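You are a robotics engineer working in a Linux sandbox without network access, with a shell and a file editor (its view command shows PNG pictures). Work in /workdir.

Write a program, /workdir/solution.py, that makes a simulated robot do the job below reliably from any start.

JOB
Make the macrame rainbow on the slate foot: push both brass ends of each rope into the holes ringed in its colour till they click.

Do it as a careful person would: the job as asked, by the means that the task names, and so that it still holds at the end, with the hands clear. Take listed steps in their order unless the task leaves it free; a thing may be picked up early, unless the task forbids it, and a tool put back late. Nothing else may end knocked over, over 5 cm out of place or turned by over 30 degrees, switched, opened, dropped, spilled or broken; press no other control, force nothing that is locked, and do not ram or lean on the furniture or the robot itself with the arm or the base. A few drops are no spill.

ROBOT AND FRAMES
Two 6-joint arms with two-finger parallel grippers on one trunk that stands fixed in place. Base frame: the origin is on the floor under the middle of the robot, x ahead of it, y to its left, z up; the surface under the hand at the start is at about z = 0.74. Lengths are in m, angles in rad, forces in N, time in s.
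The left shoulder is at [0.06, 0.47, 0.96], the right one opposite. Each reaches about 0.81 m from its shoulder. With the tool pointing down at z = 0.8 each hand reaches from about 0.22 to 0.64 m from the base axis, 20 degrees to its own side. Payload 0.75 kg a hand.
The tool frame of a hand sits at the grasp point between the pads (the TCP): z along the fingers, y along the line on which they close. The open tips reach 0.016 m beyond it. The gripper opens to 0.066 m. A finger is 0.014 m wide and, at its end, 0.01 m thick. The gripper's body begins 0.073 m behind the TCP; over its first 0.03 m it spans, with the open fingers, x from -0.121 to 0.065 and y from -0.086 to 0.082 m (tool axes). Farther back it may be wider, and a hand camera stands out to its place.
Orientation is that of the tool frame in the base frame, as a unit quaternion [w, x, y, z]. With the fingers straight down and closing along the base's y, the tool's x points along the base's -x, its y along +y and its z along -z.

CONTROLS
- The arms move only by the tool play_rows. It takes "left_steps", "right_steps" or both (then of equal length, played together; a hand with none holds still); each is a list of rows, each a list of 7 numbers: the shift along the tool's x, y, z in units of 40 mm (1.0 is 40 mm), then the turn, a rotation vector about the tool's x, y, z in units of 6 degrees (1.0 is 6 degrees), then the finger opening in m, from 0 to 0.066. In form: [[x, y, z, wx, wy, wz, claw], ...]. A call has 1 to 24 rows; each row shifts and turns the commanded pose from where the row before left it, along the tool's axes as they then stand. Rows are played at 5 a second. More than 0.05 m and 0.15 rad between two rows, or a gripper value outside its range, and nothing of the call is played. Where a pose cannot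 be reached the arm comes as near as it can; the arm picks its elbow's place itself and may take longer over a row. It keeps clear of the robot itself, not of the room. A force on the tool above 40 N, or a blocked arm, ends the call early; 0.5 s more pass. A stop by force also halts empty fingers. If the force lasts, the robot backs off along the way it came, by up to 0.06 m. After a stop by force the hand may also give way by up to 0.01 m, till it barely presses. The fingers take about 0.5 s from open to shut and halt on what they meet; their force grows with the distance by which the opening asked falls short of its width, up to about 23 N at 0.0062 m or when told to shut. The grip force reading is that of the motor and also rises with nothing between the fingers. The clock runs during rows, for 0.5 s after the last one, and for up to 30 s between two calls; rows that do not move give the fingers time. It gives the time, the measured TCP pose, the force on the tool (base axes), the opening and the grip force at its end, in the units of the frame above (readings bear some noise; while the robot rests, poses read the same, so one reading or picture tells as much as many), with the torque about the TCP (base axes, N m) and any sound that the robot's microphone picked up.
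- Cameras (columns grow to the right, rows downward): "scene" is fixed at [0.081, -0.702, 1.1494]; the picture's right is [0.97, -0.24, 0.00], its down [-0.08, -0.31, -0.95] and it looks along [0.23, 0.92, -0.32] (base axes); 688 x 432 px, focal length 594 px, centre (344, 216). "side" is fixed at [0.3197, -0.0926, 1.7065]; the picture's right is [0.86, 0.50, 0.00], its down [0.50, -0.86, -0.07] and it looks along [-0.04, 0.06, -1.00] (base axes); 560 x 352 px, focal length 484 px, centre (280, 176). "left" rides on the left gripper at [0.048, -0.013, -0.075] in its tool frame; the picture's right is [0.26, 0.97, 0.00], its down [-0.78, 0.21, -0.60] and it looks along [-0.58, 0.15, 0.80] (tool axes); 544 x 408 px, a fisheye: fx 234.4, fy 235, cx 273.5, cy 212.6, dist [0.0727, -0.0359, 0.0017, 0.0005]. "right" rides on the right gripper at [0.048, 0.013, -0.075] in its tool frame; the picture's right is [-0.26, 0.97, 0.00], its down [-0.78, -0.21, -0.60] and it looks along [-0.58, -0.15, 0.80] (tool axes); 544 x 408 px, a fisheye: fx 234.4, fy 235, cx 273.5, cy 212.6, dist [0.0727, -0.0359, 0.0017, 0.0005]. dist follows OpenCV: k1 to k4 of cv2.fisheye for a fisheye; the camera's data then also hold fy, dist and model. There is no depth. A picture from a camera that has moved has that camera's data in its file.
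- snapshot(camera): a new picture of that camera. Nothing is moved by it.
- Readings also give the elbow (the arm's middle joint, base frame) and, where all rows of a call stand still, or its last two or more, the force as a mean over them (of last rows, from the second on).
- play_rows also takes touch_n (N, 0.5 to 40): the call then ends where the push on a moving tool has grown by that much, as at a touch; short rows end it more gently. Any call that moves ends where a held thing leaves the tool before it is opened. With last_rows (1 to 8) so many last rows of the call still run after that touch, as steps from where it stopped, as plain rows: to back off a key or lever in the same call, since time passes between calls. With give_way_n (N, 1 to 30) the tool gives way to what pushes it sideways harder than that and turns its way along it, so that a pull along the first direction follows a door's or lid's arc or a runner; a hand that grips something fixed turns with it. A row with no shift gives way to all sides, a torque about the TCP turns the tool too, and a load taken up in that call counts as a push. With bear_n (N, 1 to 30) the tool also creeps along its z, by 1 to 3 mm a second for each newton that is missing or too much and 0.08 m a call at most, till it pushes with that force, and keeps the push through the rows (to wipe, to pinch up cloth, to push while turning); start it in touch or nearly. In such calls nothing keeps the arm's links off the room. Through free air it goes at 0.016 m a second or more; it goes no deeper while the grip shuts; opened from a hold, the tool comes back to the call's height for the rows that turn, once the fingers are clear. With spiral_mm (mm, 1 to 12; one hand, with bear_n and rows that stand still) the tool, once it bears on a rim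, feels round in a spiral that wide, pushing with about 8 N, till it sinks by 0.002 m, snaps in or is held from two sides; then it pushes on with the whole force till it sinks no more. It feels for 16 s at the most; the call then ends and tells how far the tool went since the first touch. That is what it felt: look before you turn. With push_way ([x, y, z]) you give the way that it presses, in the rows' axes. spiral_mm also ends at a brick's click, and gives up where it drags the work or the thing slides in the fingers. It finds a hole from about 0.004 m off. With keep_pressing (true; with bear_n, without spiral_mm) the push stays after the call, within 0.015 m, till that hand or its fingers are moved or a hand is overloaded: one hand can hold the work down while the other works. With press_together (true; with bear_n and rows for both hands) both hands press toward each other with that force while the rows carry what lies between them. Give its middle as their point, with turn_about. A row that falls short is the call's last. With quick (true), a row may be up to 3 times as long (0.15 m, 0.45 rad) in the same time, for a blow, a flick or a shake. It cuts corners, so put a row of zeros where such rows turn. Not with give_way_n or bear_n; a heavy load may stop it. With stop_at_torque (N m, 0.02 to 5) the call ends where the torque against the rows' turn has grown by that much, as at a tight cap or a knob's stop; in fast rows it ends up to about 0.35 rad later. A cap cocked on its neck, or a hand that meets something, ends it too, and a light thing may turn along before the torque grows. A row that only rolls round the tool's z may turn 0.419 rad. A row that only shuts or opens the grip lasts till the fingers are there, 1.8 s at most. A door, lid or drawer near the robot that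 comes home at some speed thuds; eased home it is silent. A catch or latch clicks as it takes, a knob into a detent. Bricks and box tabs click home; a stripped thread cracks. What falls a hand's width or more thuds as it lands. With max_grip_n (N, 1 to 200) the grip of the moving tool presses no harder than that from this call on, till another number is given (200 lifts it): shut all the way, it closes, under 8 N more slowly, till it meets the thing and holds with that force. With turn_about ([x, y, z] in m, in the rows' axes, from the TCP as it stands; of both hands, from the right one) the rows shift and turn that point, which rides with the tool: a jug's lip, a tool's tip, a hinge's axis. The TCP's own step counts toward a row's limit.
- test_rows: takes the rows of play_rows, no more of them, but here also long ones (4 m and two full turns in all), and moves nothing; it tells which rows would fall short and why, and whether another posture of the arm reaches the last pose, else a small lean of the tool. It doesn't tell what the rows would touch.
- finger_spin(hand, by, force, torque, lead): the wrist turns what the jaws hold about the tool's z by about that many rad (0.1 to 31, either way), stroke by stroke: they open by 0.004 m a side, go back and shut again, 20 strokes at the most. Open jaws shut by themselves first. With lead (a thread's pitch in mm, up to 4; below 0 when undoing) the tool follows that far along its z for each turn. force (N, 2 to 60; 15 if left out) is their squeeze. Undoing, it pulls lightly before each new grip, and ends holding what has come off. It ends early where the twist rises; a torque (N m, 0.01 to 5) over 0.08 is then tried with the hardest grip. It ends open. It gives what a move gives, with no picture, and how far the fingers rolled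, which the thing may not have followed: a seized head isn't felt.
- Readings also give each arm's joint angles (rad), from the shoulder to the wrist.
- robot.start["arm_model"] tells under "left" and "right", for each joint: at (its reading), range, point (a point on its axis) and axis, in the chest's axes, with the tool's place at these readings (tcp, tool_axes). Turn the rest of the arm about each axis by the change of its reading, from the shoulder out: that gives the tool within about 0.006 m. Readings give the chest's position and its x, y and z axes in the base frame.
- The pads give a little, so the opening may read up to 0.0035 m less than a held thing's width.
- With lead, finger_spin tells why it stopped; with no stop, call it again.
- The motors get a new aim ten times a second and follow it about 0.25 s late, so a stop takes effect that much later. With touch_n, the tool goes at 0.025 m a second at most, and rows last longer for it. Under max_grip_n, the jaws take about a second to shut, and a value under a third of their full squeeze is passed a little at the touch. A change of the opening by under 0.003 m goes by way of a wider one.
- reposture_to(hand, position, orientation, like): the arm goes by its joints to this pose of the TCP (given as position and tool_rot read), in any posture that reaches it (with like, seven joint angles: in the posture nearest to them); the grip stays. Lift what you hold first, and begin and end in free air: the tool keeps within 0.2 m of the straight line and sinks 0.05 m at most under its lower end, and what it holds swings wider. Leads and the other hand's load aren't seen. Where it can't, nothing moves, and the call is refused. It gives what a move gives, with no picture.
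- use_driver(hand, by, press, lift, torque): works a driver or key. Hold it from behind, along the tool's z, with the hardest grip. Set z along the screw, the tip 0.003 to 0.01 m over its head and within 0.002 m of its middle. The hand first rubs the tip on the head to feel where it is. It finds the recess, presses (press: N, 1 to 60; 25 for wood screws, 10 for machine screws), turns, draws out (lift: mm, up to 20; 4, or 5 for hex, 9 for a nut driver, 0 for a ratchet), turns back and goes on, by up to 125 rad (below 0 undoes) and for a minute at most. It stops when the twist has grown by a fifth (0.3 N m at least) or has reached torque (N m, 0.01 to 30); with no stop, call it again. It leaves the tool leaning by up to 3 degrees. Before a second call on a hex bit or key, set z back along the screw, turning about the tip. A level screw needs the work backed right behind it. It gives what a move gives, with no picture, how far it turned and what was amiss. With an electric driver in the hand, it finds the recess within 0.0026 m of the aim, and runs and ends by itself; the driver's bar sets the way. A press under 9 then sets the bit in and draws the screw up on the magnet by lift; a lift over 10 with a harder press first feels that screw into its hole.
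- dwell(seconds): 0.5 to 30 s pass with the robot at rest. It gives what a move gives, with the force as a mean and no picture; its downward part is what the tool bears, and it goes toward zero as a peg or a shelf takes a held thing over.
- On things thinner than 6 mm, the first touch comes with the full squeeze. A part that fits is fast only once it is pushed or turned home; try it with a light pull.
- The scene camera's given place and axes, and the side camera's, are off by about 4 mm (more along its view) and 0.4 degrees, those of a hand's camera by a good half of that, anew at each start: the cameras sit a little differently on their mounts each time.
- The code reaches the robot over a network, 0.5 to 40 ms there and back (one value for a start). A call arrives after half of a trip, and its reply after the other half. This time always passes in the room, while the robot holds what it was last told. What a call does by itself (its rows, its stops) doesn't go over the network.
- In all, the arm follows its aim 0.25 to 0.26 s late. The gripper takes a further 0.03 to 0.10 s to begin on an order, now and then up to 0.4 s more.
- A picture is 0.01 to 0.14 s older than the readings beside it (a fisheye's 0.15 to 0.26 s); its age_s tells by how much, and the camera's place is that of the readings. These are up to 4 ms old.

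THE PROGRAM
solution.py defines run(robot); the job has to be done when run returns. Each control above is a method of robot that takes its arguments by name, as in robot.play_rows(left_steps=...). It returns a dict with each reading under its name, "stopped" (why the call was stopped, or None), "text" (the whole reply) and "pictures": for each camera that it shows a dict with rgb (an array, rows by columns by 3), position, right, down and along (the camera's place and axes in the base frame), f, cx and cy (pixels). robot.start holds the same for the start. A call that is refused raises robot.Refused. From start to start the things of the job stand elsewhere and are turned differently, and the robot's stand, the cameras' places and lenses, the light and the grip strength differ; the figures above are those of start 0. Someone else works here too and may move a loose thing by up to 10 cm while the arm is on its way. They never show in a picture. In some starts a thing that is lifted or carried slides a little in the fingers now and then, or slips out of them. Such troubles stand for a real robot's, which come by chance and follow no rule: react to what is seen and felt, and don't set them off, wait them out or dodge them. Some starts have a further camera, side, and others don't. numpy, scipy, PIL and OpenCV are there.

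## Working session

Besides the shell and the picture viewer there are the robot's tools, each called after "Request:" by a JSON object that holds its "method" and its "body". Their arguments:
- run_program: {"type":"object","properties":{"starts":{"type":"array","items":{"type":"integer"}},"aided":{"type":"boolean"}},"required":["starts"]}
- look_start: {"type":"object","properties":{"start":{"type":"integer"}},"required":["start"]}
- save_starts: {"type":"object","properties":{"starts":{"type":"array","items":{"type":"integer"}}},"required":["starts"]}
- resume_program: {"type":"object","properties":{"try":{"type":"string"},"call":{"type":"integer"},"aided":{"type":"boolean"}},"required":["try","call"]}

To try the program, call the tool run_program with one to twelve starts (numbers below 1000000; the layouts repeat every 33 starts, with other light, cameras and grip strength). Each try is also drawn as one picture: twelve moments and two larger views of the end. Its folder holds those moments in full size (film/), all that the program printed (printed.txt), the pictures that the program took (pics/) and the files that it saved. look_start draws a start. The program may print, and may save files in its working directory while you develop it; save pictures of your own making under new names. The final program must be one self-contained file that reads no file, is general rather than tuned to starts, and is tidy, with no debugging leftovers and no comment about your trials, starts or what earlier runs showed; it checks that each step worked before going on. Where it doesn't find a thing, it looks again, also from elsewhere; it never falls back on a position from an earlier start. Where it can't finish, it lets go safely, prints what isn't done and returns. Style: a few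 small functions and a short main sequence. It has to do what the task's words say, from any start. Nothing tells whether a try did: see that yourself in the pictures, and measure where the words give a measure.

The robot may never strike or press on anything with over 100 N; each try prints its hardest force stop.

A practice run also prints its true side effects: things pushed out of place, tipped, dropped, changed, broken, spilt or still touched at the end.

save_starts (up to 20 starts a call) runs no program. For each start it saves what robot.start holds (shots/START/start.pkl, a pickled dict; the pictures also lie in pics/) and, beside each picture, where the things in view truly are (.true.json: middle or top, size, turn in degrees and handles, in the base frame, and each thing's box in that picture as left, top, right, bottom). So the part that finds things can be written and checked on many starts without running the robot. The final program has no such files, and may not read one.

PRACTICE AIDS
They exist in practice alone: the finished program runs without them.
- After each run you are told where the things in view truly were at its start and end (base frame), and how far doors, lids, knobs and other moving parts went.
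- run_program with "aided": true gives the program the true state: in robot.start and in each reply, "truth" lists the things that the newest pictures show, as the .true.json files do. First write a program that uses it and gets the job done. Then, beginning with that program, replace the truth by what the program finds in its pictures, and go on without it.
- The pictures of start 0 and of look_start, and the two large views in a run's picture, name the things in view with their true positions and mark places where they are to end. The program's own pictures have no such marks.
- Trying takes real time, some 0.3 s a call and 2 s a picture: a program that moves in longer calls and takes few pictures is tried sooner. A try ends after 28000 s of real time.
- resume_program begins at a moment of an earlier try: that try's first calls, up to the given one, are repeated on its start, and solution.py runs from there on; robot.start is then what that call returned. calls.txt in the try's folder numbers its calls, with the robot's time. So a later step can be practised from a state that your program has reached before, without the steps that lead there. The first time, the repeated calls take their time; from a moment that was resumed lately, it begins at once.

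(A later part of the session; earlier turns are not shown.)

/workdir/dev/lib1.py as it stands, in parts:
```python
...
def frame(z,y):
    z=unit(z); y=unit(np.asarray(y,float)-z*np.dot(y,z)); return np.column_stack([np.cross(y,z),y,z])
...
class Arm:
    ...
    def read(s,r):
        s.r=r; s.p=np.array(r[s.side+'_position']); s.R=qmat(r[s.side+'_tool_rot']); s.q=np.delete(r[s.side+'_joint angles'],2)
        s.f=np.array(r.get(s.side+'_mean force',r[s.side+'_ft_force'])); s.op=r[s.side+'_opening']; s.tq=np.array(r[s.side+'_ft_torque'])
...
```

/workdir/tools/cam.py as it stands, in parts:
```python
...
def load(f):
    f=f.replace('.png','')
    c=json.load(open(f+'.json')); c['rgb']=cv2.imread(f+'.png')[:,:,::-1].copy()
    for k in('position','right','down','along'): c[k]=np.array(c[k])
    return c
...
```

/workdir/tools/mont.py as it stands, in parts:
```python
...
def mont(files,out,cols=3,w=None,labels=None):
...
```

```bash
cd /workdir; mkdir -p src; cat > src/p1.py <<'E'
"""Plug the three ropes of a macrame rainbow into its slate foot, innermost first.

The right hand does the work, guided by its own camera. Every sight of the foot also
calibrates the arm, whose readings alone are too coarse for a 6 mm pin.
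"""
import cv2
import numpy as np
from scipy import ndimage
from scipy.spatial import cKDTree
from scipy.spatial.transform import Rotation

# The work. The foot's frame lies in the middle of its top, with y along the row of holes.
TABLE, FOOT_TOP = 0.74, 0.772
FOOT_HALF = np.array([0.0375, 0.13, 0.016])
HOLE_OFFSET = {"blue": 0.036, "yellow": 0.064, "red": 0.092}
RING_RADIUS = 0.012
# A plug is placed by the middle of its ferrule and the direction of its pin.
FERRULE_RADIUS, FERRULE_HALF, PIN_RADIUS, PIN_TIP, ROPE_RADIUS = 0.0075, 0.013, 0.003, 0.027, 0.006

# The right arm.
SHOULDER = np.array([0.06, -0.47, 0.96])
UPPER_ARM, FOREARM, HAND, ELBOW_BEND = 0.30594, 0.3, 0.1997, 0.1974
JOINT_LOW = np.array([-3.054, -1.815, 0.035, -3.054, -1.833, -3.054])
JOINT_HIGH = np.array([3.054, 1.222, 3.107, 3.054, 2.199, 3.054])
FINGER_TIP, WIDE_OPEN = 0.016, 0.066
X, Y, Z = np.eye(3)


# ---------------------------------------------------------------- geometry

def unit(v):
    return v / (np.linalg.norm(v, axis=-1, keepdims=True) + 1e-12)


def pose(position=(0, 0, 0), axes=np.eye(3)):
    result = np.eye(4)
    result[:3, :3], result[:3, 3] = axes, position
    return result


def turn(vector):
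    return cv2.Rodrigues(np.asarray(vector, float))[0]


def twist(six):
    return pose(six[:3], turn(six[3:]))


def twist_between(first, second):
    step = np.linalg.solve(first, second)
    return np.r_[step[:3, 3], Rotation.from_matrix(step[:3, :3]).as_rotvec()]


def to_world(frame, points):
    return points @ frame[:3, :3].T + frame[:3, 3]


def to_local(frame, points):
    return (points - frame[:3, 3]) @ frame[:3, :3]


def leaning(heading, tilt):
    """Tool axes with the fingers tilted from straight down towards a heading, camera below."""
    return turn(Z * heading) @ turn(Y * (np.pi - tilt))


def grid(*ticks):
    return np.stack(np.meshgrid(*ticks, indexing="ij"), -1).reshape(-1, len(ticks))


def slopes(function, at, step=1e-5):
    """The derivative of a function, with one last axis for its arguments."""
    base = function(at)
    return np.stack([(function(at + step * d) - base) / step for d in np.eye(len(at))], -1)


def forward(q):
    plane = turn(Z * q[0])
    forearm = plane @ turn(Y * (q[1] + q[2]))
    tool = forearm @ turn(Z * q[3]) @ turn(Y * q[4]) @ turn(Z * q[5])
    upper = plane @ turn(Y * (q[1] + ELBOW_BEND))
    return pose(SHOULDER + upper[:, 2] * UPPER_ARM + forearm[:, 2] * FOREARM + tool[:, 2] * HAND, tool)


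def inverse(tool, wrist=1):
    """Joint angles for a tool pose with the wrist bent one way (1) or the other (-1), or None."""
    reach = tool[:3, 3] - tool[:3, 2] * HAND - SHOULDER
    length = np.linalg.norm(reach)
    if not 0.15 < length < UPPER_ARM + FOREARM - 0.002:
        return None
    azimuth, pitch = np.arctan2(reach[1], reach[0]), np.arccos(reach[2] / length)
    upper = pitch - np.arccos((UPPER_ARM ** 2 + length ** 2 - FOREARM ** 2) / (2 * UPPER_ARM * length))
    fore = pitch + np.arccos((FOREARM ** 2 + length ** 2 - UPPER_ARM ** 2) / (2 * FOREARM * length))
    m = (turn(Z * azimuth) @ turn(Y * fore)).T @ tool[:3, :3]
    q = np.array([azimuth, upper - ELBOW_BEND, fore - upper + ELBOW_BEND,
                  np.arctan2(wrist * m[1, 2], wrist * m[0, 2]), wrist * np.arccos(np.clip(m[2, 2], -1, 1)),
                  np.arctan2(wrist * m[2, 1], -wrist * m[2, 0])])
    return q if np.all((q > JOINT_LOW) & (q < JOINT_HIGH)) else None


def finger_points(opening, side):
    """Points on one wedge-shaped finger, in the tool frame."""
    back, across, out = grid(np.r_[0:0.03:0.005, 0.03:0.09:0.012], [-1, 0, 1], [0, 1]).T
    return np.c_[across * np.minimum(0.006 + 0.3 * back, 0.028),
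                 side * (opening / 2 + out * np.minimum(0.002 + 0.42 * back, 0.028)), FINGER_TIP - back]


# ---------------------------------------------------------------- pictures

def above(values, level, softness):
    return 0.5 + 0.5 * np.tanh((values - level) / (2 * softness))


def sample(image, pixels):
    """An image's values at pixel positions of any shape; zero outside."""
    flat = np.nan_to_num(pixels.reshape(-1, 2)).astype(np.float32)
    rows = np.resize(flat, (len(flat) // 1000 + 1, 1000, 2))
    return cv2.remap(image, rows, None, cv2.INTER_LINEAR).ravel()[:len(flat)].reshape(pixels.shape[:-1])


class View:
    """A picture of the hand camera, with its pose and how much each pixel looks like each material."""

    def __init__(self, picture, mount, opening):
        self.picture, self.pose = picture, np.eye(4)
        r, g, b = cv2.split(cv2.GaussianBlur(picture["rgb"].astype(np.float32), (0, 0), 0.6))
        warm, golden = np.log((r + 6) / (g + 6)), np.log((g + 6) / (b + 6))
        grey = above(-golden, -0.2, 0.05) * above(-abs(warm), -0.25, 0.04)
        red = above(warm - np.maximum(golden - 0.3, 0), 0.45, 0.06)
        self.like = {"red": red, "yellow": above(golden, 0.62, 0.06) * (1 - red), "blue": above(-warm, 0.2, 0.05),
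                     "slate": above(-golden, -0.12, 0.05) * above(-g, -135, 10), "grey": grey,
                     "wood": above(golden, 0.2, 0.04) * above(g, 55, 8), "white": grey * above(g, 135, 10)}
        self.like["brass"], self.like["not brass"] = self.like["yellow"], 1 - self.like["yellow"]
        self.contrast = {"red": r - g, "yellow": (r + g) / 2 - b, "blue": b - r, "slate": -r, "brass": -b}
        self.clear = np.zeros_like(r)
        cv2.circle(self.clear, (round(picture["cx"]), round(picture["cy"])), 258, 1, -1)
        for side in (-1, 1):
            finger = self.project(to_local(mount, finger_points(opening, side)))
            cv2.fillConvexPoly(self.clear, cv2.convexHull(finger.round().astype(np.int32)), 0)

    def project(self, points):
        """Pixels of points given in the camera's frame."""
        lens, off_axis = self.picture, np.hypot(points[..., 0], points[..., 1]) + 1e-9
        angle = np.minimum(np.arctan2(off_axis, points[..., 2]), 1.5)
        scale = angle * np.polyval([*lens["dist"][::-1], 1], angle * angle) / off_axis
        return points[..., :2] * scale[..., None] * (lens["f"], lens["fy"]) + (lens["cx"] + 0.4, lens["cy"] + 0.4)

    def pixels(self, points):
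        return self.project(to_local(self.pose, points))

    def shows(self, material, points):
        return sample(self.like[material] * self.clear, self.pixels(points))

    def sees(self, points):
        return sample(self.clear, self.pixels(points)) > 0.9


def find_edges(view, pixels, normals, materials, width):
    """How far out along each normal the edge of its material lies, and whether there is one."""
    steps = np.arange(-width - 2, width + 2.1, 0.5)
    lines = pixels[:, None] + normals[:, None] * steps[:, None]
    offsets, found = np.zeros(len(pixels)), np.zeros(len(pixels), bool)
    for material in set(materials):
        mine = materials == material
        beyond = {"slate": "wood", "brass": "not brass"}.get(material, "grey")
        agrees = (sample(view.like[material] * view.clear, lines[mine])[:, :-8]
                  * sample(view.like[beyond] * view.clear, lines[mine])[:, 8:])
        level = sample(view.contrast[material], lines[mine])
        drop = np.maximum(level[:, 3:-5] - level[:, 5:-3], 0)
        best = (agrees * drop * np.exp(-0.5 * (steps[4:-4] / width) ** 2))[:, 1:-1].argmax(1) + 1
        row = np.arange(len(best))
        before, peak, after = drop[row, best - 1], drop[row, best], drop[row, best + 1]
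        between = np.clip(0.5 * (before - after) / np.minimum(before - 2 * peak + after, -1e-3), -1, 1)
        offsets[mine] = steps[4:-4][best] + 0.5 * between
        found[mine] = (agrees[row, best] > 0.35) & (peak > 4)
    return offsets, found


def fit_outline(view, outline, materials, prior, widest):
    """Fit a model to the picture's edges, searching ever more narrowly.

    outline(x) gives three rows of points in the camera's frame: on the model's outline, a
    little along it, and a little inside it. Returns x, its covariance and which points fit.
    """
    x, information = np.zeros(len(prior)), np.linalg.inv(prior)
    for width in [w for w in (30, 20, 12, 8, 5) if w <= widest] + [3, 2]:
        pixels, along, inside = view.project(outline(x))
        normals = unit((along - pixels)[:, ::-1] * (1, -1))
        normals *= np.sign(((pixels - inside) * normals).sum(1))[:, None]
        offsets, found = find_edges(view, pixels, normals, materials, width)
        jacobian = slopes(lambda at: (view.project(outline(at)[0]) * normals).sum(1), x)
        start, spread = x, max(0.5, width / 4)
        for _ in range(5):
            miss = jacobian @ (x - start) - offsets
            weights = found / (spread ** 2 + miss ** 2) / 4
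            covariance = np.linalg.inv(jacobian.T @ (jacobian * weights[:, None]) + information)
            x = x - covariance @ (jacobian.T @ (weights * miss) + information @ x)
    return x, covariance, found & (abs(miss) < 1)


# ---------------------------------------------------------------- the foot

def foot_outline(eye):
    """The rings and the foot's silhouette as seen from a place, both in the foot's frame."""
    rows, materials = [], []
    for colour, offset in HOLE_OFFSET.items():
        for side, angle in grid([-1, 1], np.arange(20) * np.pi / 10):
            out = np.array([np.cos(angle), np.sin(angle), 0])
            rows.append([side * offset * Y + RING_RADIUS * out + 0.0004 * Z, np.cross(out, Z), -out])
            materials.append(colour)
    eye, bevelled = eye + FOOT_HALF[2] * Z, FOOT_HALF - (0.0002, 0, 0.001)
    for axis in range(3):
        for signs in grid([-1, 1], [-1, 1]):
            corner = np.insert(signs, axis, 0)
            if np.sum(eye * corner > FOOT_HALF) == 1:
                for t in np.arange(0.006 - FOOT_HALF[axis], FOOT_HALF[axis] - 0.004, 0.008):
                    direction = np.eye(3)[axis]
                    rows.append([corner * bevelled + t * direction - FOOT_HALF[2] * Z, direction, -corner])
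                    materials.append("slate")
    points, along, inward = np.swapaxes(rows, 0, 1)
    return np.array([points, points + 1e-4 * along, points + 1e-3 * inward]), np.array(materials)


def search_foot(view):
    """Where the row of rings best matches the picture: (x, y, yaw) and the match, 0 to 1."""
    xs, ys = np.arange(0.25, 0.72, 0.003), np.arange(-0.5, 0.3, 0.003)
    plane = grid(xs, ys, [FOOT_TOP]).reshape(len(xs), len(ys), 3)
    seen = {m: cv2.blur(view.shows(m, plane), (5, 5)) for m in (*HOLE_OFFSET, "slate")}
    marks = [(c, 0, s * d) for c, d in HOLE_OFFSET.items() for s in (-1, 1)]
    marks += [("slate", x, y) for x, y in grid([-0.025, 0.025], [-0.1, 0, 0.1])] + [("slate", 0, 0)]
    best = (None, 0)
    for yaw in np.radians(np.arange(-90, 90, 3)):
        rings, slate = 0, 0
        for material, x, y in marks:
            shift = (turn(Z * yaw) @ (x, y, 0))[:2] / 0.003
            moved = np.roll(seen[material], -shift.round().astype(int), (0, 1))
            rings, slate = (rings, slate + moved / 7) if material == "slate" else (rings + moved / 6, slate)
        match = rings * slate
        i, j = np.unravel_index(match.argmax(), match.shape)
        if match[i, j] > best[1]:
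            best = (np.array([xs[i], ys[j], yaw]), match[i, j])
    return best


class Calibration:
    """A Kalman filter over the joint offsets, the camera's seat, the hand's passing error and the foot."""
    JOINTS, SEAT, PASSING, FOOT = slice(0, 6), slice(6, 12), slice(12, 18), slice(18, 21)
    PASSING_SPREAD = np.repeat([0.0012, 0.006], 3)

    def __init__(self, mount):
        self.mount, self.x, self.q = mount, np.zeros(21), np.zeros(6)
        self.cov = np.diag(np.r_[[0.03] * 6, [0.0015] * 3, [0.003] * 3, self.PASSING_SPREAD, [1] * 3] ** 2)

    def hand(self, q, x=None):
        x = self.x if x is None else x
        return forward(q + x[self.JOINTS]) @ twist(x[self.PASSING])

    def seat(self, x=None):
        return self.mount @ twist((self.x if x is None else x)[self.SEAT])

    def foot(self, x=None):
        place = (self.x if x is None else x)[self.FOOT]
        return pose((*place[:2], FOOT_TOP), turn(Z * place[2]))

    def joints_for(self, tool, wrist):
        q = inverse(tool @ np.linalg.inv(twist(self.x[self.PASSING])), wrist)
        return None if q is None else q - self.x[self.JOINTS]

    def moved_to(self, q):
        """The passing error is forgotten as the arm moves."""
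        keep = np.ones(21)
        keep[self.PASSING] = np.exp(-0.05 - np.linalg.norm(q - self.q))
        self.x, self.cov, self.q = self.x * keep, self.cov * np.outer(keep, keep), q
        self.cov[self.PASSING, self.PASSING] += np.diag((1 - keep[self.PASSING] ** 2) * self.PASSING_SPREAD ** 2)

    def doubt_foot(self, distance):
        self.cov[self.FOOT, self.FOOT] += np.diag(np.array([distance, distance, 6 * distance]) ** 2)

    def place_foot(self, place):
        self.x[self.FOOT] = place
        self.cov[self.FOOT, :] = self.cov[:, self.FOOT] = 0
        self.doubt_foot(0.03)

    def sight(self, view):
        """Learn from the foot's edges in a view taken here; returns how many ring points fit."""
        def camera(x):
            return np.linalg.solve(self.foot(x), self.hand(self.q, x) @ self.seat(x))

        expected = camera(self.x)
        jacobian = slopes(lambda x: twist_between(expected, camera(x)), self.x)
        prior = jacobian @ self.cov @ jacobian.T
        points, materials = foot_outline(expected[:3, 3])
        widest = 8 + 600 * np.sqrt(np.trace(prior[:3, :3])) / np.linalg.norm(expected[:3, 3]) * 0.5
        shift, posterior, fits = fit_outline(
            view, lambda x: to_local(expected @ twist(x), points), materials, prior, widest)
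        rings = int(np.sum(fits & (materials != "slate")))
        if rings >= 12 and fits.sum() >= 30:
            gain = self.cov @ jacobian.T @ np.linalg.inv(prior)
            for _ in range(2):
                self.x = self.x + gain @ twist_between(camera(self.x), expected @ twist(shift))
            self.cov = self.cov - gain @ (prior - posterior) @ gain.T
        view.pose = self.hand(self.q) @ self.seat()
        view.fits = fits
        return rings
E
cat > tools/t1.py <<'E'
import pickle,time,sys
exec(open('src/p1.py').read())
np.set_printoptions(precision=2,suppress=True,linewidth=200)
def campose(c):
    u,_,vt=np.linalg.svd(np.column_stack([c['right'],c['down'],c['along']])); return pose(c['position'],u@vt)
OUT={}
for s in (2,5,7,13):
    L=pickle.load(open(f'runs/011_start{s}/log.pkl','rb'))
    st=pickle.load(open(f'shots/{s}/start.pkl','rb'))
    q0=np.delete(st['right_joint angles'],2); mount=np.linalg.solve(forward(q0),campose(st['pictures']['right']))
    ft=[t for l in L for t in l['truth'] if 'slate' in t['name']][0]
    cal=Calibration(mount); order=list(range(12,24))+list(range(12))+list(range(24,36)); first=True; J=[]; t0=time.time(); N=[]
    OUT[s]=[]
    for k in order:
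        l=L[k]; v=View(l['cam'],mount,l['op']); cal.moved_to(l['q']); v.pose=cal.hand(l['q'])@cal.seat()
        if first:
            pl,m=search_foot(v); print('search',pl,m,ft['centre'],np.radians(ft['yaw']+90),time.time()-t0)
            if m<0.25: continue
            cal.place_foot(pl); first=False
        before=cal.hand(l['q']); n=cal.sight(v); d=twist_between(before,cal.hand(l['q'])); J.append(np.r_[d[:3]*1000,np.degrees(d[3:])]); N.append((n,int(v.fits.sum())))
        OUT[s].append((l['cam'],v.pose,mount,l['op'],cal.foot(),l['truth']))
    J=np.array(J); print(s,'time',time.time()-t0,N); print(np.linalg.norm(J[:,:3],axis=1).round(1)); print('rms',np.sqrt((J[6:]**2).mean(0)),'foot',cal.x[18:]*1000,'seat',cal.x[6:9]*1000,np.degrees(cal.x[9:12]),np.sqrt(np.diag(cal.cov))[6:9]*1000,'dq',np.degrees(cal.x[:6]))
pickle.dump(OUT,open('dev/views.pkl','wb'))
E
python3 tools/t1.py
```

```text
search [ 0.52 -0.07 -0.16] 0.5519858 [0.512, -0.08, 0.756] -0.10471975511965978 0.14072895050048828
2 time 2.4318509101867676 [(117, 198), (114, 198), (120, 203), (94, 170), (117, 190), (111, 192), (100, 162), (114, 155), (114, 183), (108, 179), (120, 205), (109, 181), (27, 43), (69, 104), (67, 125), (53, 99), (60, 90), (69, 130), (83, 134), (71, 106), (63, 124), (47, 76), (11, 29), (54, 111), (80, 121), (107, 144), (8, 35), (120, 173), (97, 143), (49, 83), (113, 151), (87, 123), (93, 135), (118, 164), (119, 160), (57, 93)]
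[10.4  0.8  1.8  1.3  1.4  0.9  1.   0.6  0.3  1.2  1.7  0.7  1.4  0.4  2.6  0.5  0.1  0.8  0.7  0.2  0.6  0.7  0.   0.9  1.8  0.7  0.   0.5  0.5  0.6  1.   0.6  0.5  0.5  1.1  0.3]
rms [0.66 0.48 0.44 0.08 0.1  0.11] foot [ 504.64  -77.48 -102.5 ] seat [ 1.04  3.25 -4.28] [-0.08  0.07  0.01] [0.48 0.58 0.55] dq [-0.16 -0.54  0.52  1.38  1.18 -2.  ]
search [ 0.48 -0.13 -0.16] 0.19393468 [0.488, -0.136, 0.756] -0.10471975511965978 0.13662958145141602
search [ 0.5  -0.13 -0.1 ] 0.13191211 [0.488, -0.136, 0.756] -0.10471975511965978 0.31822848320007324
search [ 0.5  -0.12 -0.16] 0.32722092 [0.488, -0.136, 0.756] -0.10471975511965978 0.49145960807800293
5 time 2.6634411811828613 [(87, 149), (118, 173), (107, 173), (93, 160), (79, 131), (60, 117), (120, 200), (57, 113), (84, 158), (71, 125), (64, 101), (92, 128), (67, 116), (97, 157), (77, 133), (53, 82), (80, 123), (84, 132), (76, 119), (68, 108), (68, 119), (116, 179), (109, 172), (86, 121), (120, 163), (118, 160), (0, 22), (0, 28), (58, 95), (0, 21), (77, 112), (25, 62), (120, 201), (120, 163)]
[10.6  1.   2.9  2.9  0.9  0.7  0.6  1.6  0.1  1.4  0.6  0.6  0.5  0.8  0.9  0.7  0.3  0.5  0.3  0.3  0.7  0.4  0.7  0.6  0.5  0.7  0.   0.   1.2  0.   0.2  0.3  0.7  0.6]
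rms [0.48 0.33 0.35 0.09 0.11 0.06] foot [ 477.93 -138.33 -116.55] seat [3.66 1.77 1.67] [0.05 0.02 0.  ] [0.52 0.63 0.56] dq [ 0.35  0.05  0.06 -1.32  3.14  2.89]
search [ 0.52 -0.14 -0.16] 0.20533688 [0.515, -0.139, 0.756] -0.17453292519943295 0.2279672622680664
search [ 0.52 -0.13 -0.1 ] 0.35966253 [0.515, -0.139, 0.756] -0.17453292519943295 0.42514681816101074
7 time 3.7147696018218994 [(90, 160), (60, 119), (118, 196), (105, 179), (60, 123), (85, 151), (101, 179), (102, 152), (72, 128), (56, 108), (120, 202), (68, 137), (43, 73), (41, 69), (55, 96), (83, 124), (60, 115), (60, 101), (37, 55), (81, 148), (55, 102), (94, 142), (102, 174), (117, 161), (120, 186), (16, 51), (118, 175), (86, 127), (109, 159), (111, 157), (87, 127), (118, 160), (66, 109), (65, 110), (60, 98)]
[8.6 0.5 0.6 0.5 1.1 0.3 0.6 1.5 0.4 0.4 0.3 0.6 1.4 0.4 0.6 0.6 1.1 0.8 0.9 0.8 0.2 1.  0.3 0.5 0.2 0.7 0.2 0.4 0.2 0.6 0.7 0.4 1.5 1.4 0.6]
rms [0.52 0.36 0.45 0.17 0.13 0.16] foot [ 505.38 -131.04 -160.48] seat [-0.36  1.02 -1.6 ] [-0.05 -0.05 -0.03] [0.5  0.62 0.62] dq [ 0.19 -0.2   0.07  2.29  1.2  -0.14]
search [ 0.46 -0.05  0.16] 0.42864922 [0.46, -0.058, 0.756] 0.10471975511965978 0.2307889461517334
13 time 3.4490694999694824 [(112, 169), (118, 193), (70, 122), (73, 112), (117, 185), (105, 165), (114, 171), (67, 114), (104, 148), (60, 103), (61, 102), (118, 187), (60, 99), (62, 88), (89, 128), (39, 55), (60, 78), (118, 178), (53, 75), (60, 101), (60, 94), (86, 130), (84, 141), (76, 117), (120, 169), (120, 171), (0, 16), (116, 153), (34, 71), (120, 183), (0, 8), (116, 154), (105, 154), (65, 102), (66, 101), (100, 142)]
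[8.9 4.3 2.3 1.8 1.1 0.5 0.2 1.3 0.9 0.3 0.5 0.8 1.  1.5 1.3 0.5 1.  0.5 1.  1.2 0.5 0.4 0.5 0.9 1.  0.4 0.  0.9 0.8 0.4 0.  0.7 0.6 0.3 1.  0.4]
rms [0.54 0.3  0.5  0.11 0.13 0.15] foot [448.25 -57.14  98.76] seat [ 1.4   1.1  -4.04] [-0.19  0.1   0.08] [0.48 0.61 0.6 ] dq [-0.28 -0.84  1.01  1.51  2.17  1.96]
```

```bash
cd /workdir; cat > tools/t2.py <<'E'
import pickle,time,sys
exec(open('src/p1.py').read())
sys.path.insert(0,'tools'); from mont import mont
O=pickle.load(open('dev/views.pkl','rb'))
seats={2:[1.04,3.25,-4.28,-0.08,0.07,0.01],5:[3.66,1.77,1.67,0.05,0.02,0],7:[-0.36,1.02,-1.6,-0.05,-0.05,-0.03],13:[1.4,1.1,-4.04,-0.19,0.1,0.08]}
ims=[]
for s,L in O.items():
    med=np.median([l[0]['rgb'] for l in L],0); med=np.percentile([l[0]['rgb'] for l in L],75,axis=0).astype(np.uint8)
    v=View(L[0][0],L[0][2],0.066); x=np.array(seats[s]); x=np.r_[x[:3]/1000,np.radians(x[3:])]
    K=5; im=cv2.resize(np.clip((med[130:230,160:400,::-1]/255.)**0.6*255,0,255).astype(np.uint8),None,fx=K,fy=K,interpolation=cv2.INTER_CUBIC)
    for m,col in((L[0][2],(0,0,255)),(L[0][2]@twist(x),(0,255,0))):
        for side in(-1,1):
            for u in v.project(to_local(m,finger_points(0.066,side)[:18])): cv2.circle(im,(int((u[0]-160+.5)*K),int((u[1]-130+.5)*K)),3,col,-1)
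    ims.append(im)
mont(ims,'view/a.png',2,900,[str(s) for s in O])
E
python3 tools/t2.py
```

```text
(no output)
```

View /workdir/view/a.png

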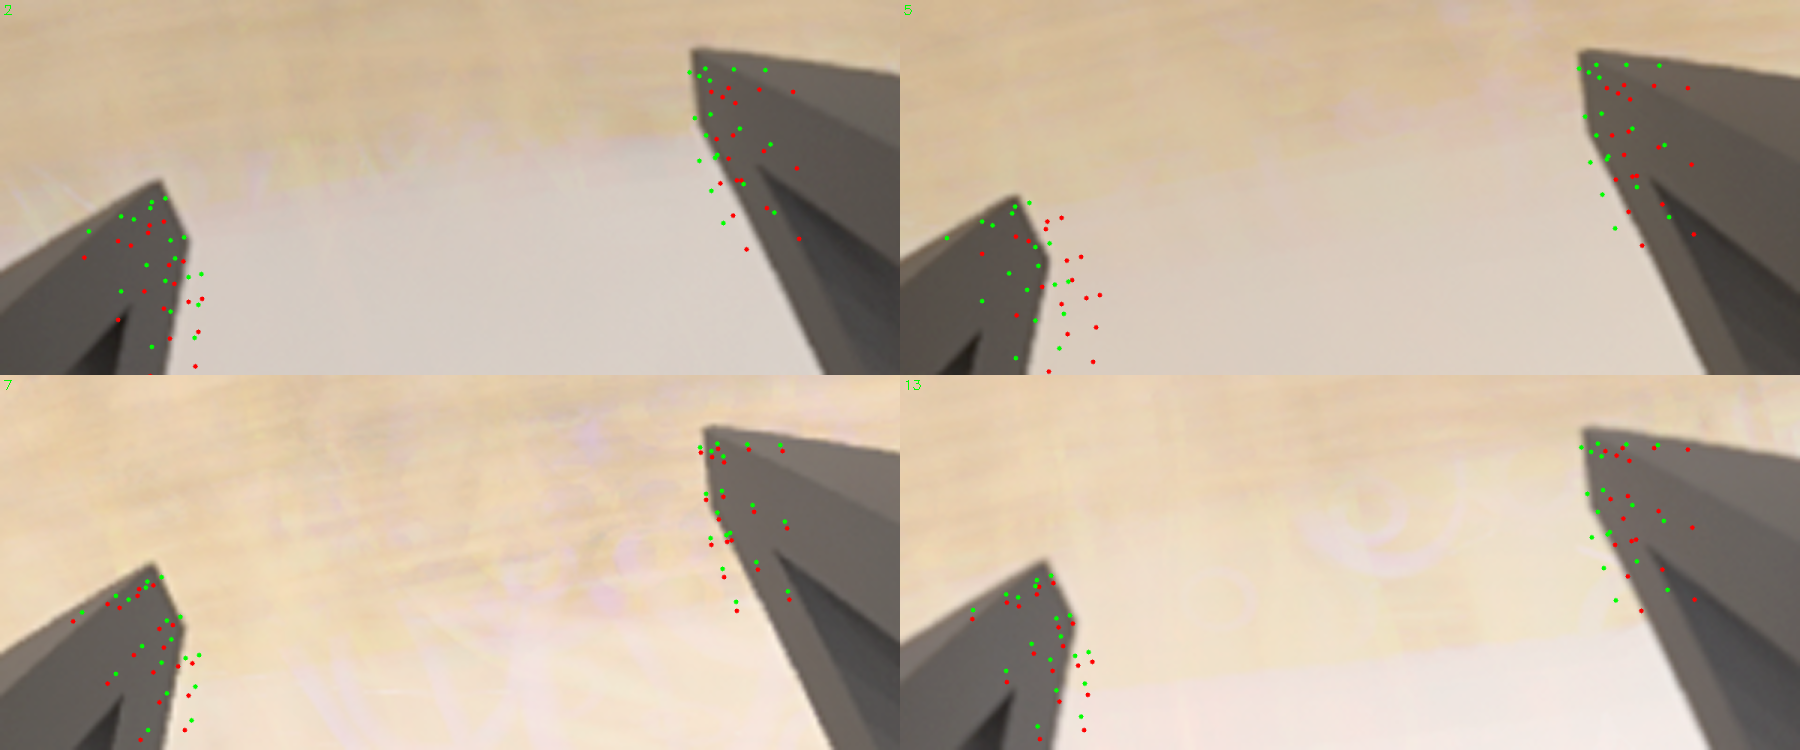

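```bash
cd /workdir; cat > tools/t3.py <<'E'
import pickle,time,sys
exec(open('src/p1.py').read())
from scipy.optimize import least_squares
np.set_printoptions(precision=2,suppress=True,linewidth=200)
O=pickle.load(open('dev/views.pkl','rb'))
seats={2:[1.04,3.25,-4.28,-0.08,0.07,0.01],5:[3.66,1.77,1.67,0.05,0.02,0],7:[-0.36,1.02,-1.6,-0.05,-0.05,-0.03],13:[1.4,1.1,-4.04,-0.19,0.1,0.08]}
V={}
for s,L in O.items():
    pic=dict(L[0][0]); pic['rgb']=np.percentile([l[0]['rgb'] for l in L],60,axis=0).astype(np.uint8)
    v=View(pic,L[0][2],0.066); v.clear[:]=1; g=-v.contrast['slate']; v.like['slate']=above(-g,-90,10); v.like['wood']=1-v.like['slate']
    x=np.array(seats[s]); V[s]=(v,L[0][2],np.r_[x[:3]/1000,np.radians(x[3:])])
def outline(g):
    C,A,B,D=g.reshape(4,3)+[0,0.033,0]; rows=[]
    for side in(-1,1):
        m=np.array([1,side,1]); mid=(C+D)/2*m
        for P,Q,ts in((A,C,np.linspace(.1,1,8)),(A,B,np.linspace(.25,.75,4)),(B,D,np.linspace(.1,1,8))):
            for t in ts: p=(P+(Q-P)*t)*m; rows.append([p,p+(Q-P)*m*1e-3,p+(mid-p)*0.05])
    return np.swapaxes(rows,0,1)
g0=np.array([0.013,0.009,0.0, 0.007,0.0,0.016, -0.005,0,0.016, -0.011,0.002,0.0]); g=g0.copy(); S={s:V[s][2].copy() for s in V}
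for w in(8,5,3,3,2):
    obs={}
    for s,(v,m,x) in V.items():
        px,al,ins=v.project(to_local(m@twist(S[s]),outline(g))); n=unit((al-px)[:,::-1]*(1,-1)); n*=np.sign(((px-ins)*n).sum(1))[:,None]
        off,f=find_edges(v,px,n,np.array(['slate']*len(px)),w); obs[s]=(n,(px*n).sum(1)+off,f)
    def res(p):
        r=[(p[:12]-g0)/0.004*0.3]
        for i,(s,(v,m,x)) in enumerate(V.items()):
            xs=x.copy(); xs[:3]+=p[12+3*i:15+3*i]; n,t,f=obs[s]
            r+=[((v.project(to_local(m@twist(xs),outline(p[:12])[0]))*n).sum(1)-t)*f,p[12+3*i:15+3*i]/0.0005*0.3]
        return np.concatenate(r)
    o=least_squares(res,np.r_[g,np.zeros(12)],loss='soft_l1',f_scale=0.5,x_scale=0.001); g=o.x[:12]
    for i,s in enumerate(V): S[s]=V[s][2]+np.r_[o.x[12+3*i:15+3*i],0,0,0]
    print(w,g.reshape(4,3).ravel()*1000,o.x[12:]*1000,np.std(o.fun),[int(obs[s][2].sum()) for s in V])
print(o.fun[12:52])
E
python3 tools/t3.py
```

```text
8 [11.12 18.22 -1.11  8.22  0.25 17.13 -2.08  0.15 15.2  -7.84  1.81 -0.23] [-0.2   0.59 -0.13  0.23 -0.55  0.68 -0.13 -0.06  0.12 -0.17  0.16 -0.48] 0.22920679911611863 [40, 40, 40, 40]
5 [11.97  8.03 -3.08  8.19  0.41 16.92 -2.18  0.41 17.09 -8.6   2.14 -0.91] [-0.1   0.59 -0.2   0.29 -0.65  0.7  -0.07 -0.1   0.15 -0.07  0.17 -0.5 ] 0.25247452362712647 [40, 40, 39, 39]
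3 [10.95  9.73  0.32  8.27  0.38 16.93 -1.89  0.22 16.37 -8.25  1.96 -0.84] [-0.19  0.63 -0.19  0.21 -0.67  0.74 -0.12 -0.05  0.13 -0.13  0.18 -0.49] 0.22528886231647205 [40, 40, 40, 40]
3 [10.92 10.06  0.21  8.28  0.37 16.96 -1.91  0.21 16.31 -8.3   1.99 -0.95] [-0.17  0.62 -0.18  0.22 -0.64  0.68 -0.13 -0.07  0.15 -0.14  0.19 -0.5 ] 0.22888622004961975 [40, 40, 40, 40]
2 [10.99  9.87  0.22  8.21  0.42 17.09 -1.83  0.16 16.16 -8.41  2.03 -0.88] [-0.19  0.6  -0.16  0.21 -0.65  0.71 -0.12 -0.06  0.14 -0.13  0.19 -0.54] 0.23581552769056918 [40, 40, 40, 40]
[ 0.35  0.04 -0.11  0.07 -0.08 -0.3  -0.27 -0.05 -0.07 -0.02 -0.04 -0.28  0.02  0.2  -0.08  0.03  0.17 -0.   -0.36  0.21  0.31  0.05 -0.04 -0.07 -0.4   0.16  0.15  0.38 -0.14 -0.13 -0.03  0.18  0.18
  0.23 -0.   -0.15  0.1   0.1  -0.04 -0.09]
```

```bash
cd /workdir; python3 - <<'E'
s=open('src/p1.py').read()
a=s.index('def finger_points'); b=s.index('# ---------------------------------------------------------------- pictures')
s=s[:a]+'''def finger_points(opening, side):
    """Points on one wedge-shaped finger, in the tool frame."""
    back, across, out = grid(np.r_[0:0.03:0.005, 0.03:0.091:0.012], [0, 0.5, 1], [0, 1]).T
    top = np.interp(back, [0, 0.055, 0.066], [0.008, 0.018, 0.029])
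    bottom = np.interp(back, [0, 0.07], [-0.002, -0.029])
    thickness = np.where(out, np.interp(back, [0, 0.017, 0.06], [0.002, 0.01, 0.028]), 0.1 * back)
    return np.c_[bottom + across * (top - bottom), side * (opening / 2 + thickness), FINGER_TIP - back]


'''+s[b:]
s=s.replace('FINGER_TIP, WIDE_OPEN = 0.016, 0.066','FINGER_TIP, WIDE_OPEN = 0.0165, 0.066')
a=s.index('class View'); b=s.index('    def project')
s=s[:a]+'''class View:
    """A picture of the hand camera, with its pose and how much each pixel looks like each material."""

    def __init__(self, picture, seat, opening):
        self.picture, self.pose = picture, np.eye(4)
        r, g, b = cv2.split(cv2.GaussianBlur(picture["rgb"].astype(np.float32), (0, 0), 0.6))
        clear = cv2.circle(np.zeros_like(r), (round(picture["cx"]), round(picture["cy"])), 258, 1, -1)
        for side in (-1, 1):
            finger = self.project(to_local(seat, finger_points(opening, side)))
            cv2.fillConvexPoly(clear, cv2.convexHull(finger.round().astype(np.int32)), 0)
        warm, golden = np.log((r + 6) / (g + 6)), np.log((g + 6) / (b + 6))
        red = above(warm - np.maximum(golden - 0.3, 0), 0.45, 0.06)
        gold = above(golden, 0.62, 0.06) * (1 - red)
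        grey = above(-golden, -0.2, 0.05) * above(-abs(warm), -0.25, 0.04)
        looks = {"red": red, "yellow": gold, "blue": above(-warm, 0.2, 0.05), "not gold": 1 - gold, "grey": grey,
                 "slate": above(-golden, -0.12, 0.05) * above(-g, -135, 10), "white": grey * above(g, 135, 10),
                 "wood": above(golden, 0.2, 0.04) * above(g, 55, 8), "anything": 1}
        self.like = {material: clear * look for material, look in looks.items()}
        dark = above(-r, -95, 10)
        # For each kind of edge: what lies inside, what lies outside, and what drops across it.
        self.edges = {"red": (self.like["red"], grey, r - g), "blue": (self.like["blue"], grey, b - r),
                      "yellow": (self.like["yellow"], grey, (r + g) / 2 - b),
                      "slate": (self.like["slate"], self.like["wood"], -r),
                      "brass": (self.like["yellow"], self.like["not gold"], -b), "finger": (dark, 1 - dark, -r)}

'''+s[b:]
s=s.replace('''        return sample(self.like[material] * self.clear, self.pixels(points))

    def sees(self, points):
        return sample(self.clear, self.pixels(points)) > 0.9
''','''        return sample(self.like[material], self.pixels(points))
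''')
s=s.replace('''        beyond = {"slate": "wood", "brass": "not brass"}.get(material, "grey")
        agrees = (sample(view.like[material] * view.clear, lines[mine])[:, :-8]
                  * sample(view.like[beyond] * view.clear, lines[mine])[:, 8:])
        level = sample(view.contrast[material], lines[mine])
''','''        inside, outside, level = (sample(image, lines[mine]) for image in view.edges[material])
        agrees = inside[:, :-8] * outside[:, 8:]
''')
a=s.index('    def sight')
s=s[:a]+'''    def learn(self, view, camera, points, materials, slack):
        """Update from the outline of a thing, camera(x) being the camera's pose in that thing's frame."""
        expected = camera(self.x)
        jacobian = slopes(lambda x: twist_between(expected, camera(x)), self.x)
        prior = jacobian @ self.cov @ jacobian.T
        widest = 8 + 300 * np.sqrt(np.trace(prior[:3, :3])) / np.linalg.norm(expected[:3, 3])
        shift, posterior, fits = fit_outline(
            view, lambda x: to_local(expected @ twist(x), points), materials, prior, widest)
        if fits.sum() >= 25 and np.sum(fits & (materials != "slate")) >= 10:
            gain = self.cov @ jacobian.T @ np.linalg.inv(prior)
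            for _ in range(2):
                self.x = self.x + gain @ twist_between(camera(self.x), expected @ twist(shift))
            self.cov = self.cov - (1 - slack) * gain @ (prior - posterior) @ gain.T
        view.pose = self.hand(self.q) @ self.seat()
        return fits

    def sight_fingers(self, view):
        points = fingertip_outline()
        self.learn(view, self.seat, points, np.full(points.shape[1], "finger"), 0.02)

    def sight_foot(self, view):
        """Returns how many of the 20 points on each of the six rings fit the picture."""
        def camera(x):
            return np.linalg.solve(self.foot(x), self.hand(self.q, x) @ self.seat(x))

        return self.learn(view, camera, *foot_outline(camera(self.x)[:3, 3]), 0)[:120].reshape(6, 20).sum(1)
'''
s=s.replace('''def search_foot''','''def fingertip_outline():
    """The outline of the wide-open fingertips as the hand camera sees it, in the tool frame."""
    corners = np.array([(11, 9.9, 0.2), (8.2, 0.4, 17), (-1.9, 0.2, 16.2), (-8.4, 2, -0.9)]) / 1000 + Y * WIDE_OPEN / 2
    rows = []
    for path in (corners, corners * (1, -1, 1)):
        for start, end in zip(path, path[1:]):
            for t in np.linspace(0.2, 0.8, 7):
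                point = start + t * (end - start)
                rows.append([point, point + 0.01 * (end - start), point + 0.05 * (path.mean(0) - point)])
    return np.swapaxes(rows, 0, 1)


def search_foot''')
s=s.replace('[0.0015] * 3, [0.003] * 3','[0.0023] * 3, [0.003] * 3')
open('src/p1.py','w').write(s)
t=open('tools/t1.py').read()
t=t.replace("v=View(l['cam'],mount,l['op'])","v=View(l['cam'],cal.seat(),l['op'])").replace("        if first:\n","        if first:\n            cal.sight_fingers(v); print('seat',cal.x[6:9]*1000,np.sqrt(np.diag(cal.cov))[6:9]*1000)\n").replace("n=cal.sight(v)","n=cal.sight_foot(v).sum()").replace("N.append((n,int(v.fits.sum())))","N.append(int(n))").replace("v.pose,mount,","v.pose,cal.seat(),")
open('tools/t1.py','w').write(t)
E
python3 tools/t1.py
```

```text
seat [ 0.99  3.93 -4.42] [0.48 0.46 0.47]
search [ 0.52 -0.07 -0.1 ] 0.54383314 [0.512, -0.08, 0.756] -0.10471975511965978 0.22357439994812012
2 time 2.6677913665771484 [117, 114, 120, 95, 117, 111, 104, 114, 114, 105, 120, 105, 29, 60, 67, 50, 60, 75, 79, 60, 70, 42, 9, 60, 81, 109, 8, 120, 99, 50, 113, 88, 93, 118, 119, 57]
[7.5 0.7 0.6 0.5 0.6 0.7 0.8 0.5 0.4 1.3 0.9 0.7 0.5 0.5 1.  0.5 0.1 0.5 0.5 0.3 0.4 0.7 0.  0.4 0.9 0.3 0.  0.4 0.4 0.4 0.9 0.6 0.4 0.6 1.  0.2]
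rms [0.33 0.34 0.39 0.07 0.08 0.08] foot [ 504.61  -77.54 -101.85] seat [ 0.85  3.93 -4.76] [-0.08  0.1   0.03] [0.36 0.35 0.36] dq [-0.16 -0.42  0.42  1.39  1.22 -2.01]
seat [0. 0. 0.] [2.3 2.3 2.3]
search [ 0.49 -0.12 -0.16] 0.2068297 [0.488, -0.136, 0.756] -0.10471975511965978 0.21748852729797363
seat [0. 0. 0.] [2.3 2.3 2.3]
search [ 0.5  -0.13 -0.1 ] 0.13770947 [0.488, -0.136, 0.756] -0.10471975511965978 0.3817861080169678
seat [3.86 0.96 2.52] [0.49 0.48 0.66]
search [ 0.5  -0.12 -0.1 ] 0.33842137 [0.488, -0.136, 0.756] -0.10471975511965978 0.510188102722168
5 time 2.465538263320923 [89, 116, 109, 92, 91, 60, 120, 57, 81, 71, 64, 90, 64, 94, 75, 51, 80, 84, 76, 64, 67, 115, 109, 86, 120, 120, 0, 0, 59, 0, 79, 25, 120, 120]
[10.3  2.   2.8  0.8  0.7  0.7  0.9  1.6  0.3  0.7  0.2  0.4  0.6  0.6  0.8  0.6  0.1  0.7  0.4  0.1  0.7  0.4  0.9  0.7  0.4  0.6  0.   0.   0.7  0.   0.5  0.3  0.8  0.6]
rms [0.41 0.33 0.34 0.1  0.13 0.08] foot [ 477.02 -136.71 -113.59] seat [4.23 1.29 2.26] [ 0.07 -0.09  0.09] [0.37 0.38 0.43] dq [ 0.53 -0.07  0.13 -1.29  3.11  2.73]
seat [-0.59  0.99 -1.36] [0.47 0.46 0.46]
search [ 0.52 -0.14 -0.16] 0.25285235 [0.515, -0.139, 0.756] -0.17453292519943295 0.14151978492736816
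7 time 2.3980295658111572 [66, 92, 60, 118, 100, 60, 86, 106, 102, 78, 60, 120, 74, 45, 40, 63, 78, 60, 60, 34, 97, 53, 103, 107, 117, 120, 16, 118, 90, 109, 113, 88, 120, 77, 78, 60]
[7.2 0.7 1.1 0.4 0.3 1.2 0.5 0.7 2.4 0.4 0.5 0.7 0.6 1.3 0.4 0.8 0.7 1.1 0.9 0.7 1.1 0.3 1.  0.2 1.1 0.3 0.8 0.3 0.6 0.2 0.6 0.8 0.4 1.6 1.4 0.6]
rms [0.57 0.54 0.43 0.18 0.13 0.15] foot [ 508.82 -135.89 -171.16] seat [-0.5   1.02 -1.59] [-0.04 -0.04 -0.02] [0.36 0.35 0.37] dq [-0.41 -0.22  0.09  2.29  1.21 -0.13]
seat [ 1.42  1.63 -4.49] [0.47 0.46 0.46]
search [ 0.46 -0.05  0.16] 0.4439447 [0.46, -0.058, 0.756] 0.10471975511965978 0.2400197982788086
13 time 2.676823139190674 [113, 118, 70, 80, 117, 105, 114, 67, 91, 60, 61, 118, 60, 62, 98, 36, 60, 118, 53, 60, 60, 76, 90, 77, 120, 120, 0, 116, 34, 120, 0, 116, 105, 66, 66, 102]
[7.  4.2 1.6 1.4 0.9 0.4 0.5 0.9 0.7 0.7 0.4 0.9 1.  1.7 1.2 0.4 1.3 0.5 1.1 1.1 0.3 0.4 0.6 0.9 0.4 0.2 0.  0.3 0.6 0.3 0.  1.  0.6 0.2 0.7 0.4]
rms [0.49 0.29 0.5  0.11 0.12 0.15] foot [448.04 -57.15  98.92] seat [ 1.25  1.45 -4.68] [-0.2   0.14  0.04] [0.35 0.36 0.37] dq [-0.27 -0.73  0.93  1.51  2.21  2.03]
```

```bash
cd /workdir; cat > tools/t4.py <<'E'
import pickle,time,sys
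exec(open('src/p1.py').read())
sys.path.insert(0,'tools'); from mont import mont
O=pickle.load(open('dev/views.pkl','rb'))
ims=[]
for s,L in O.items():
    n=0
    for cam,P,seat,op,F,tr in L:
        v=View(cam,seat,op); v.pose=P
        E=[t for t in tr if t['name']=='yellow rope brass end']
        if len(E)<2: continue
        c=np.mean([t['centre'] for t in E],0); u=v.pixels(c).round().astype(int)
        if not(45<u[0]<500 and 35<u[1]<200): continue
        sl=np.s_[u[1]-35:u[1]+35,u[0]-45:u[0]+45]
        rgb=cam['rgb'][sl][...,::-1]; f=cv2.GaussianBlur(cam['rgb'].astype(np.float32),(0,0),0.6)[sl]; gb=np.log((f[...,1]+6)/(f[...,2]+6))
        ims+=[rgb,cv2.applyColorMap(np.clip(gb*200,0,255).astype(np.uint8),cv2.COLORMAP_TURBO),cv2.cvtColor((v.like['yellow'][sl]*255).astype(np.uint8),cv2.COLOR_GRAY2BGR)]
        n+=1
        if n==3: break
mont(ims,'view/a.png',6,290,['']*len(ims))
E
python3 tools/t4.py
```

```text
(no output)
```

View /workdir/view/a.png

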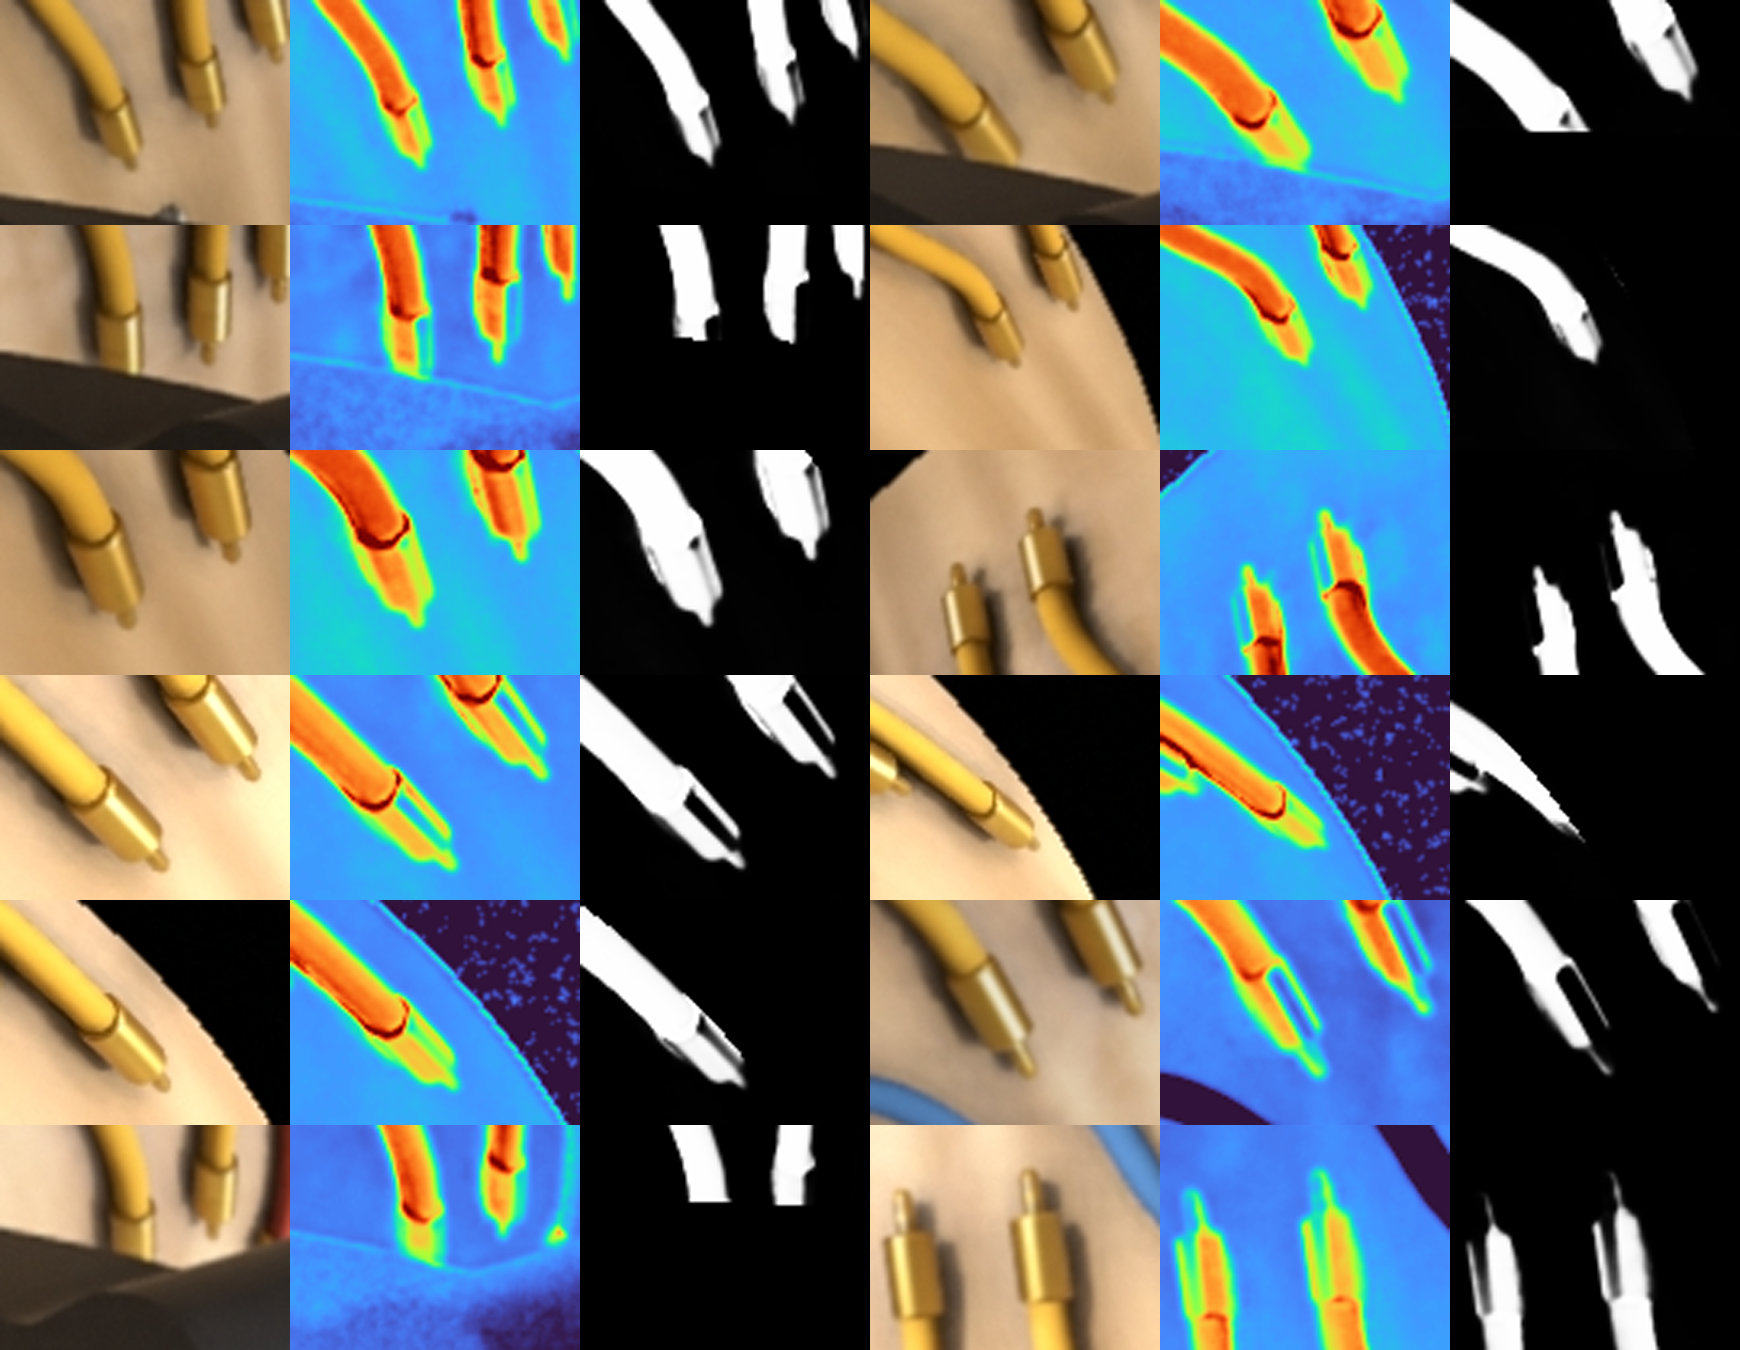

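```bash
cd /workdir; python3 - <<'E'
s=open('src/p1.py').read()
s=s.replace('''        gold = above(golden, 0.62, 0.06) * (1 - red)
''','''        small = np.clip(golden[::4, ::4], 0.27, 0.45) * 500
        wood_level = cv2.resize(cv2.medianBlur(small.astype(np.uint8), 15) / np.float32(500), r.shape[::-1])
        gold = above(golden - wood_level, 0.14, 0.03) * (1 - red)
        gold = cv2.morphologyEx(gold, cv2.MORPH_CLOSE, cv2.getStructuringElement(cv2.MORPH_ELLIPSE, (5, 5)))
''')
open('src/p1.py','w').write(s)
E
sed -i 's/ims+=\[rgb,cv2.applyColorMap(np.clip(gb\*200,0,255).astype(np.uint8),cv2.COLORMAP_TURBO),/ims+=[rgb,/; s/if n==3: break/if n==4: break/; s/,6,290,/,8,200,/' tools/t4.py; cat >> tools/t4.py <<'E'
ims=[]
for s,k in((2,3),(5,14),(7,30),(13,20)):
    cam,P,seat,op,F,tr=O[s][k]; v=View(cam,seat,op); o=cam['rgb'][...,::-1]*0.4
    for m,c in(('yellow',(0,255,255)),('red',(0,0,255)),('blue',(255,0,0))): o=o+v.like[m][...,None]*np.array(c)*0.6
    ims.append(np.clip(o,0,255).astype(np.uint8))
mont(ims,'view/b.png',4,400)
cv2.imwrite('view/a.png',np.vstack([cv2.imread('view/a.png'),cv2.imread('view/b.png')]))
E
python3 tools/t4.py
```

```text
(no output)
```

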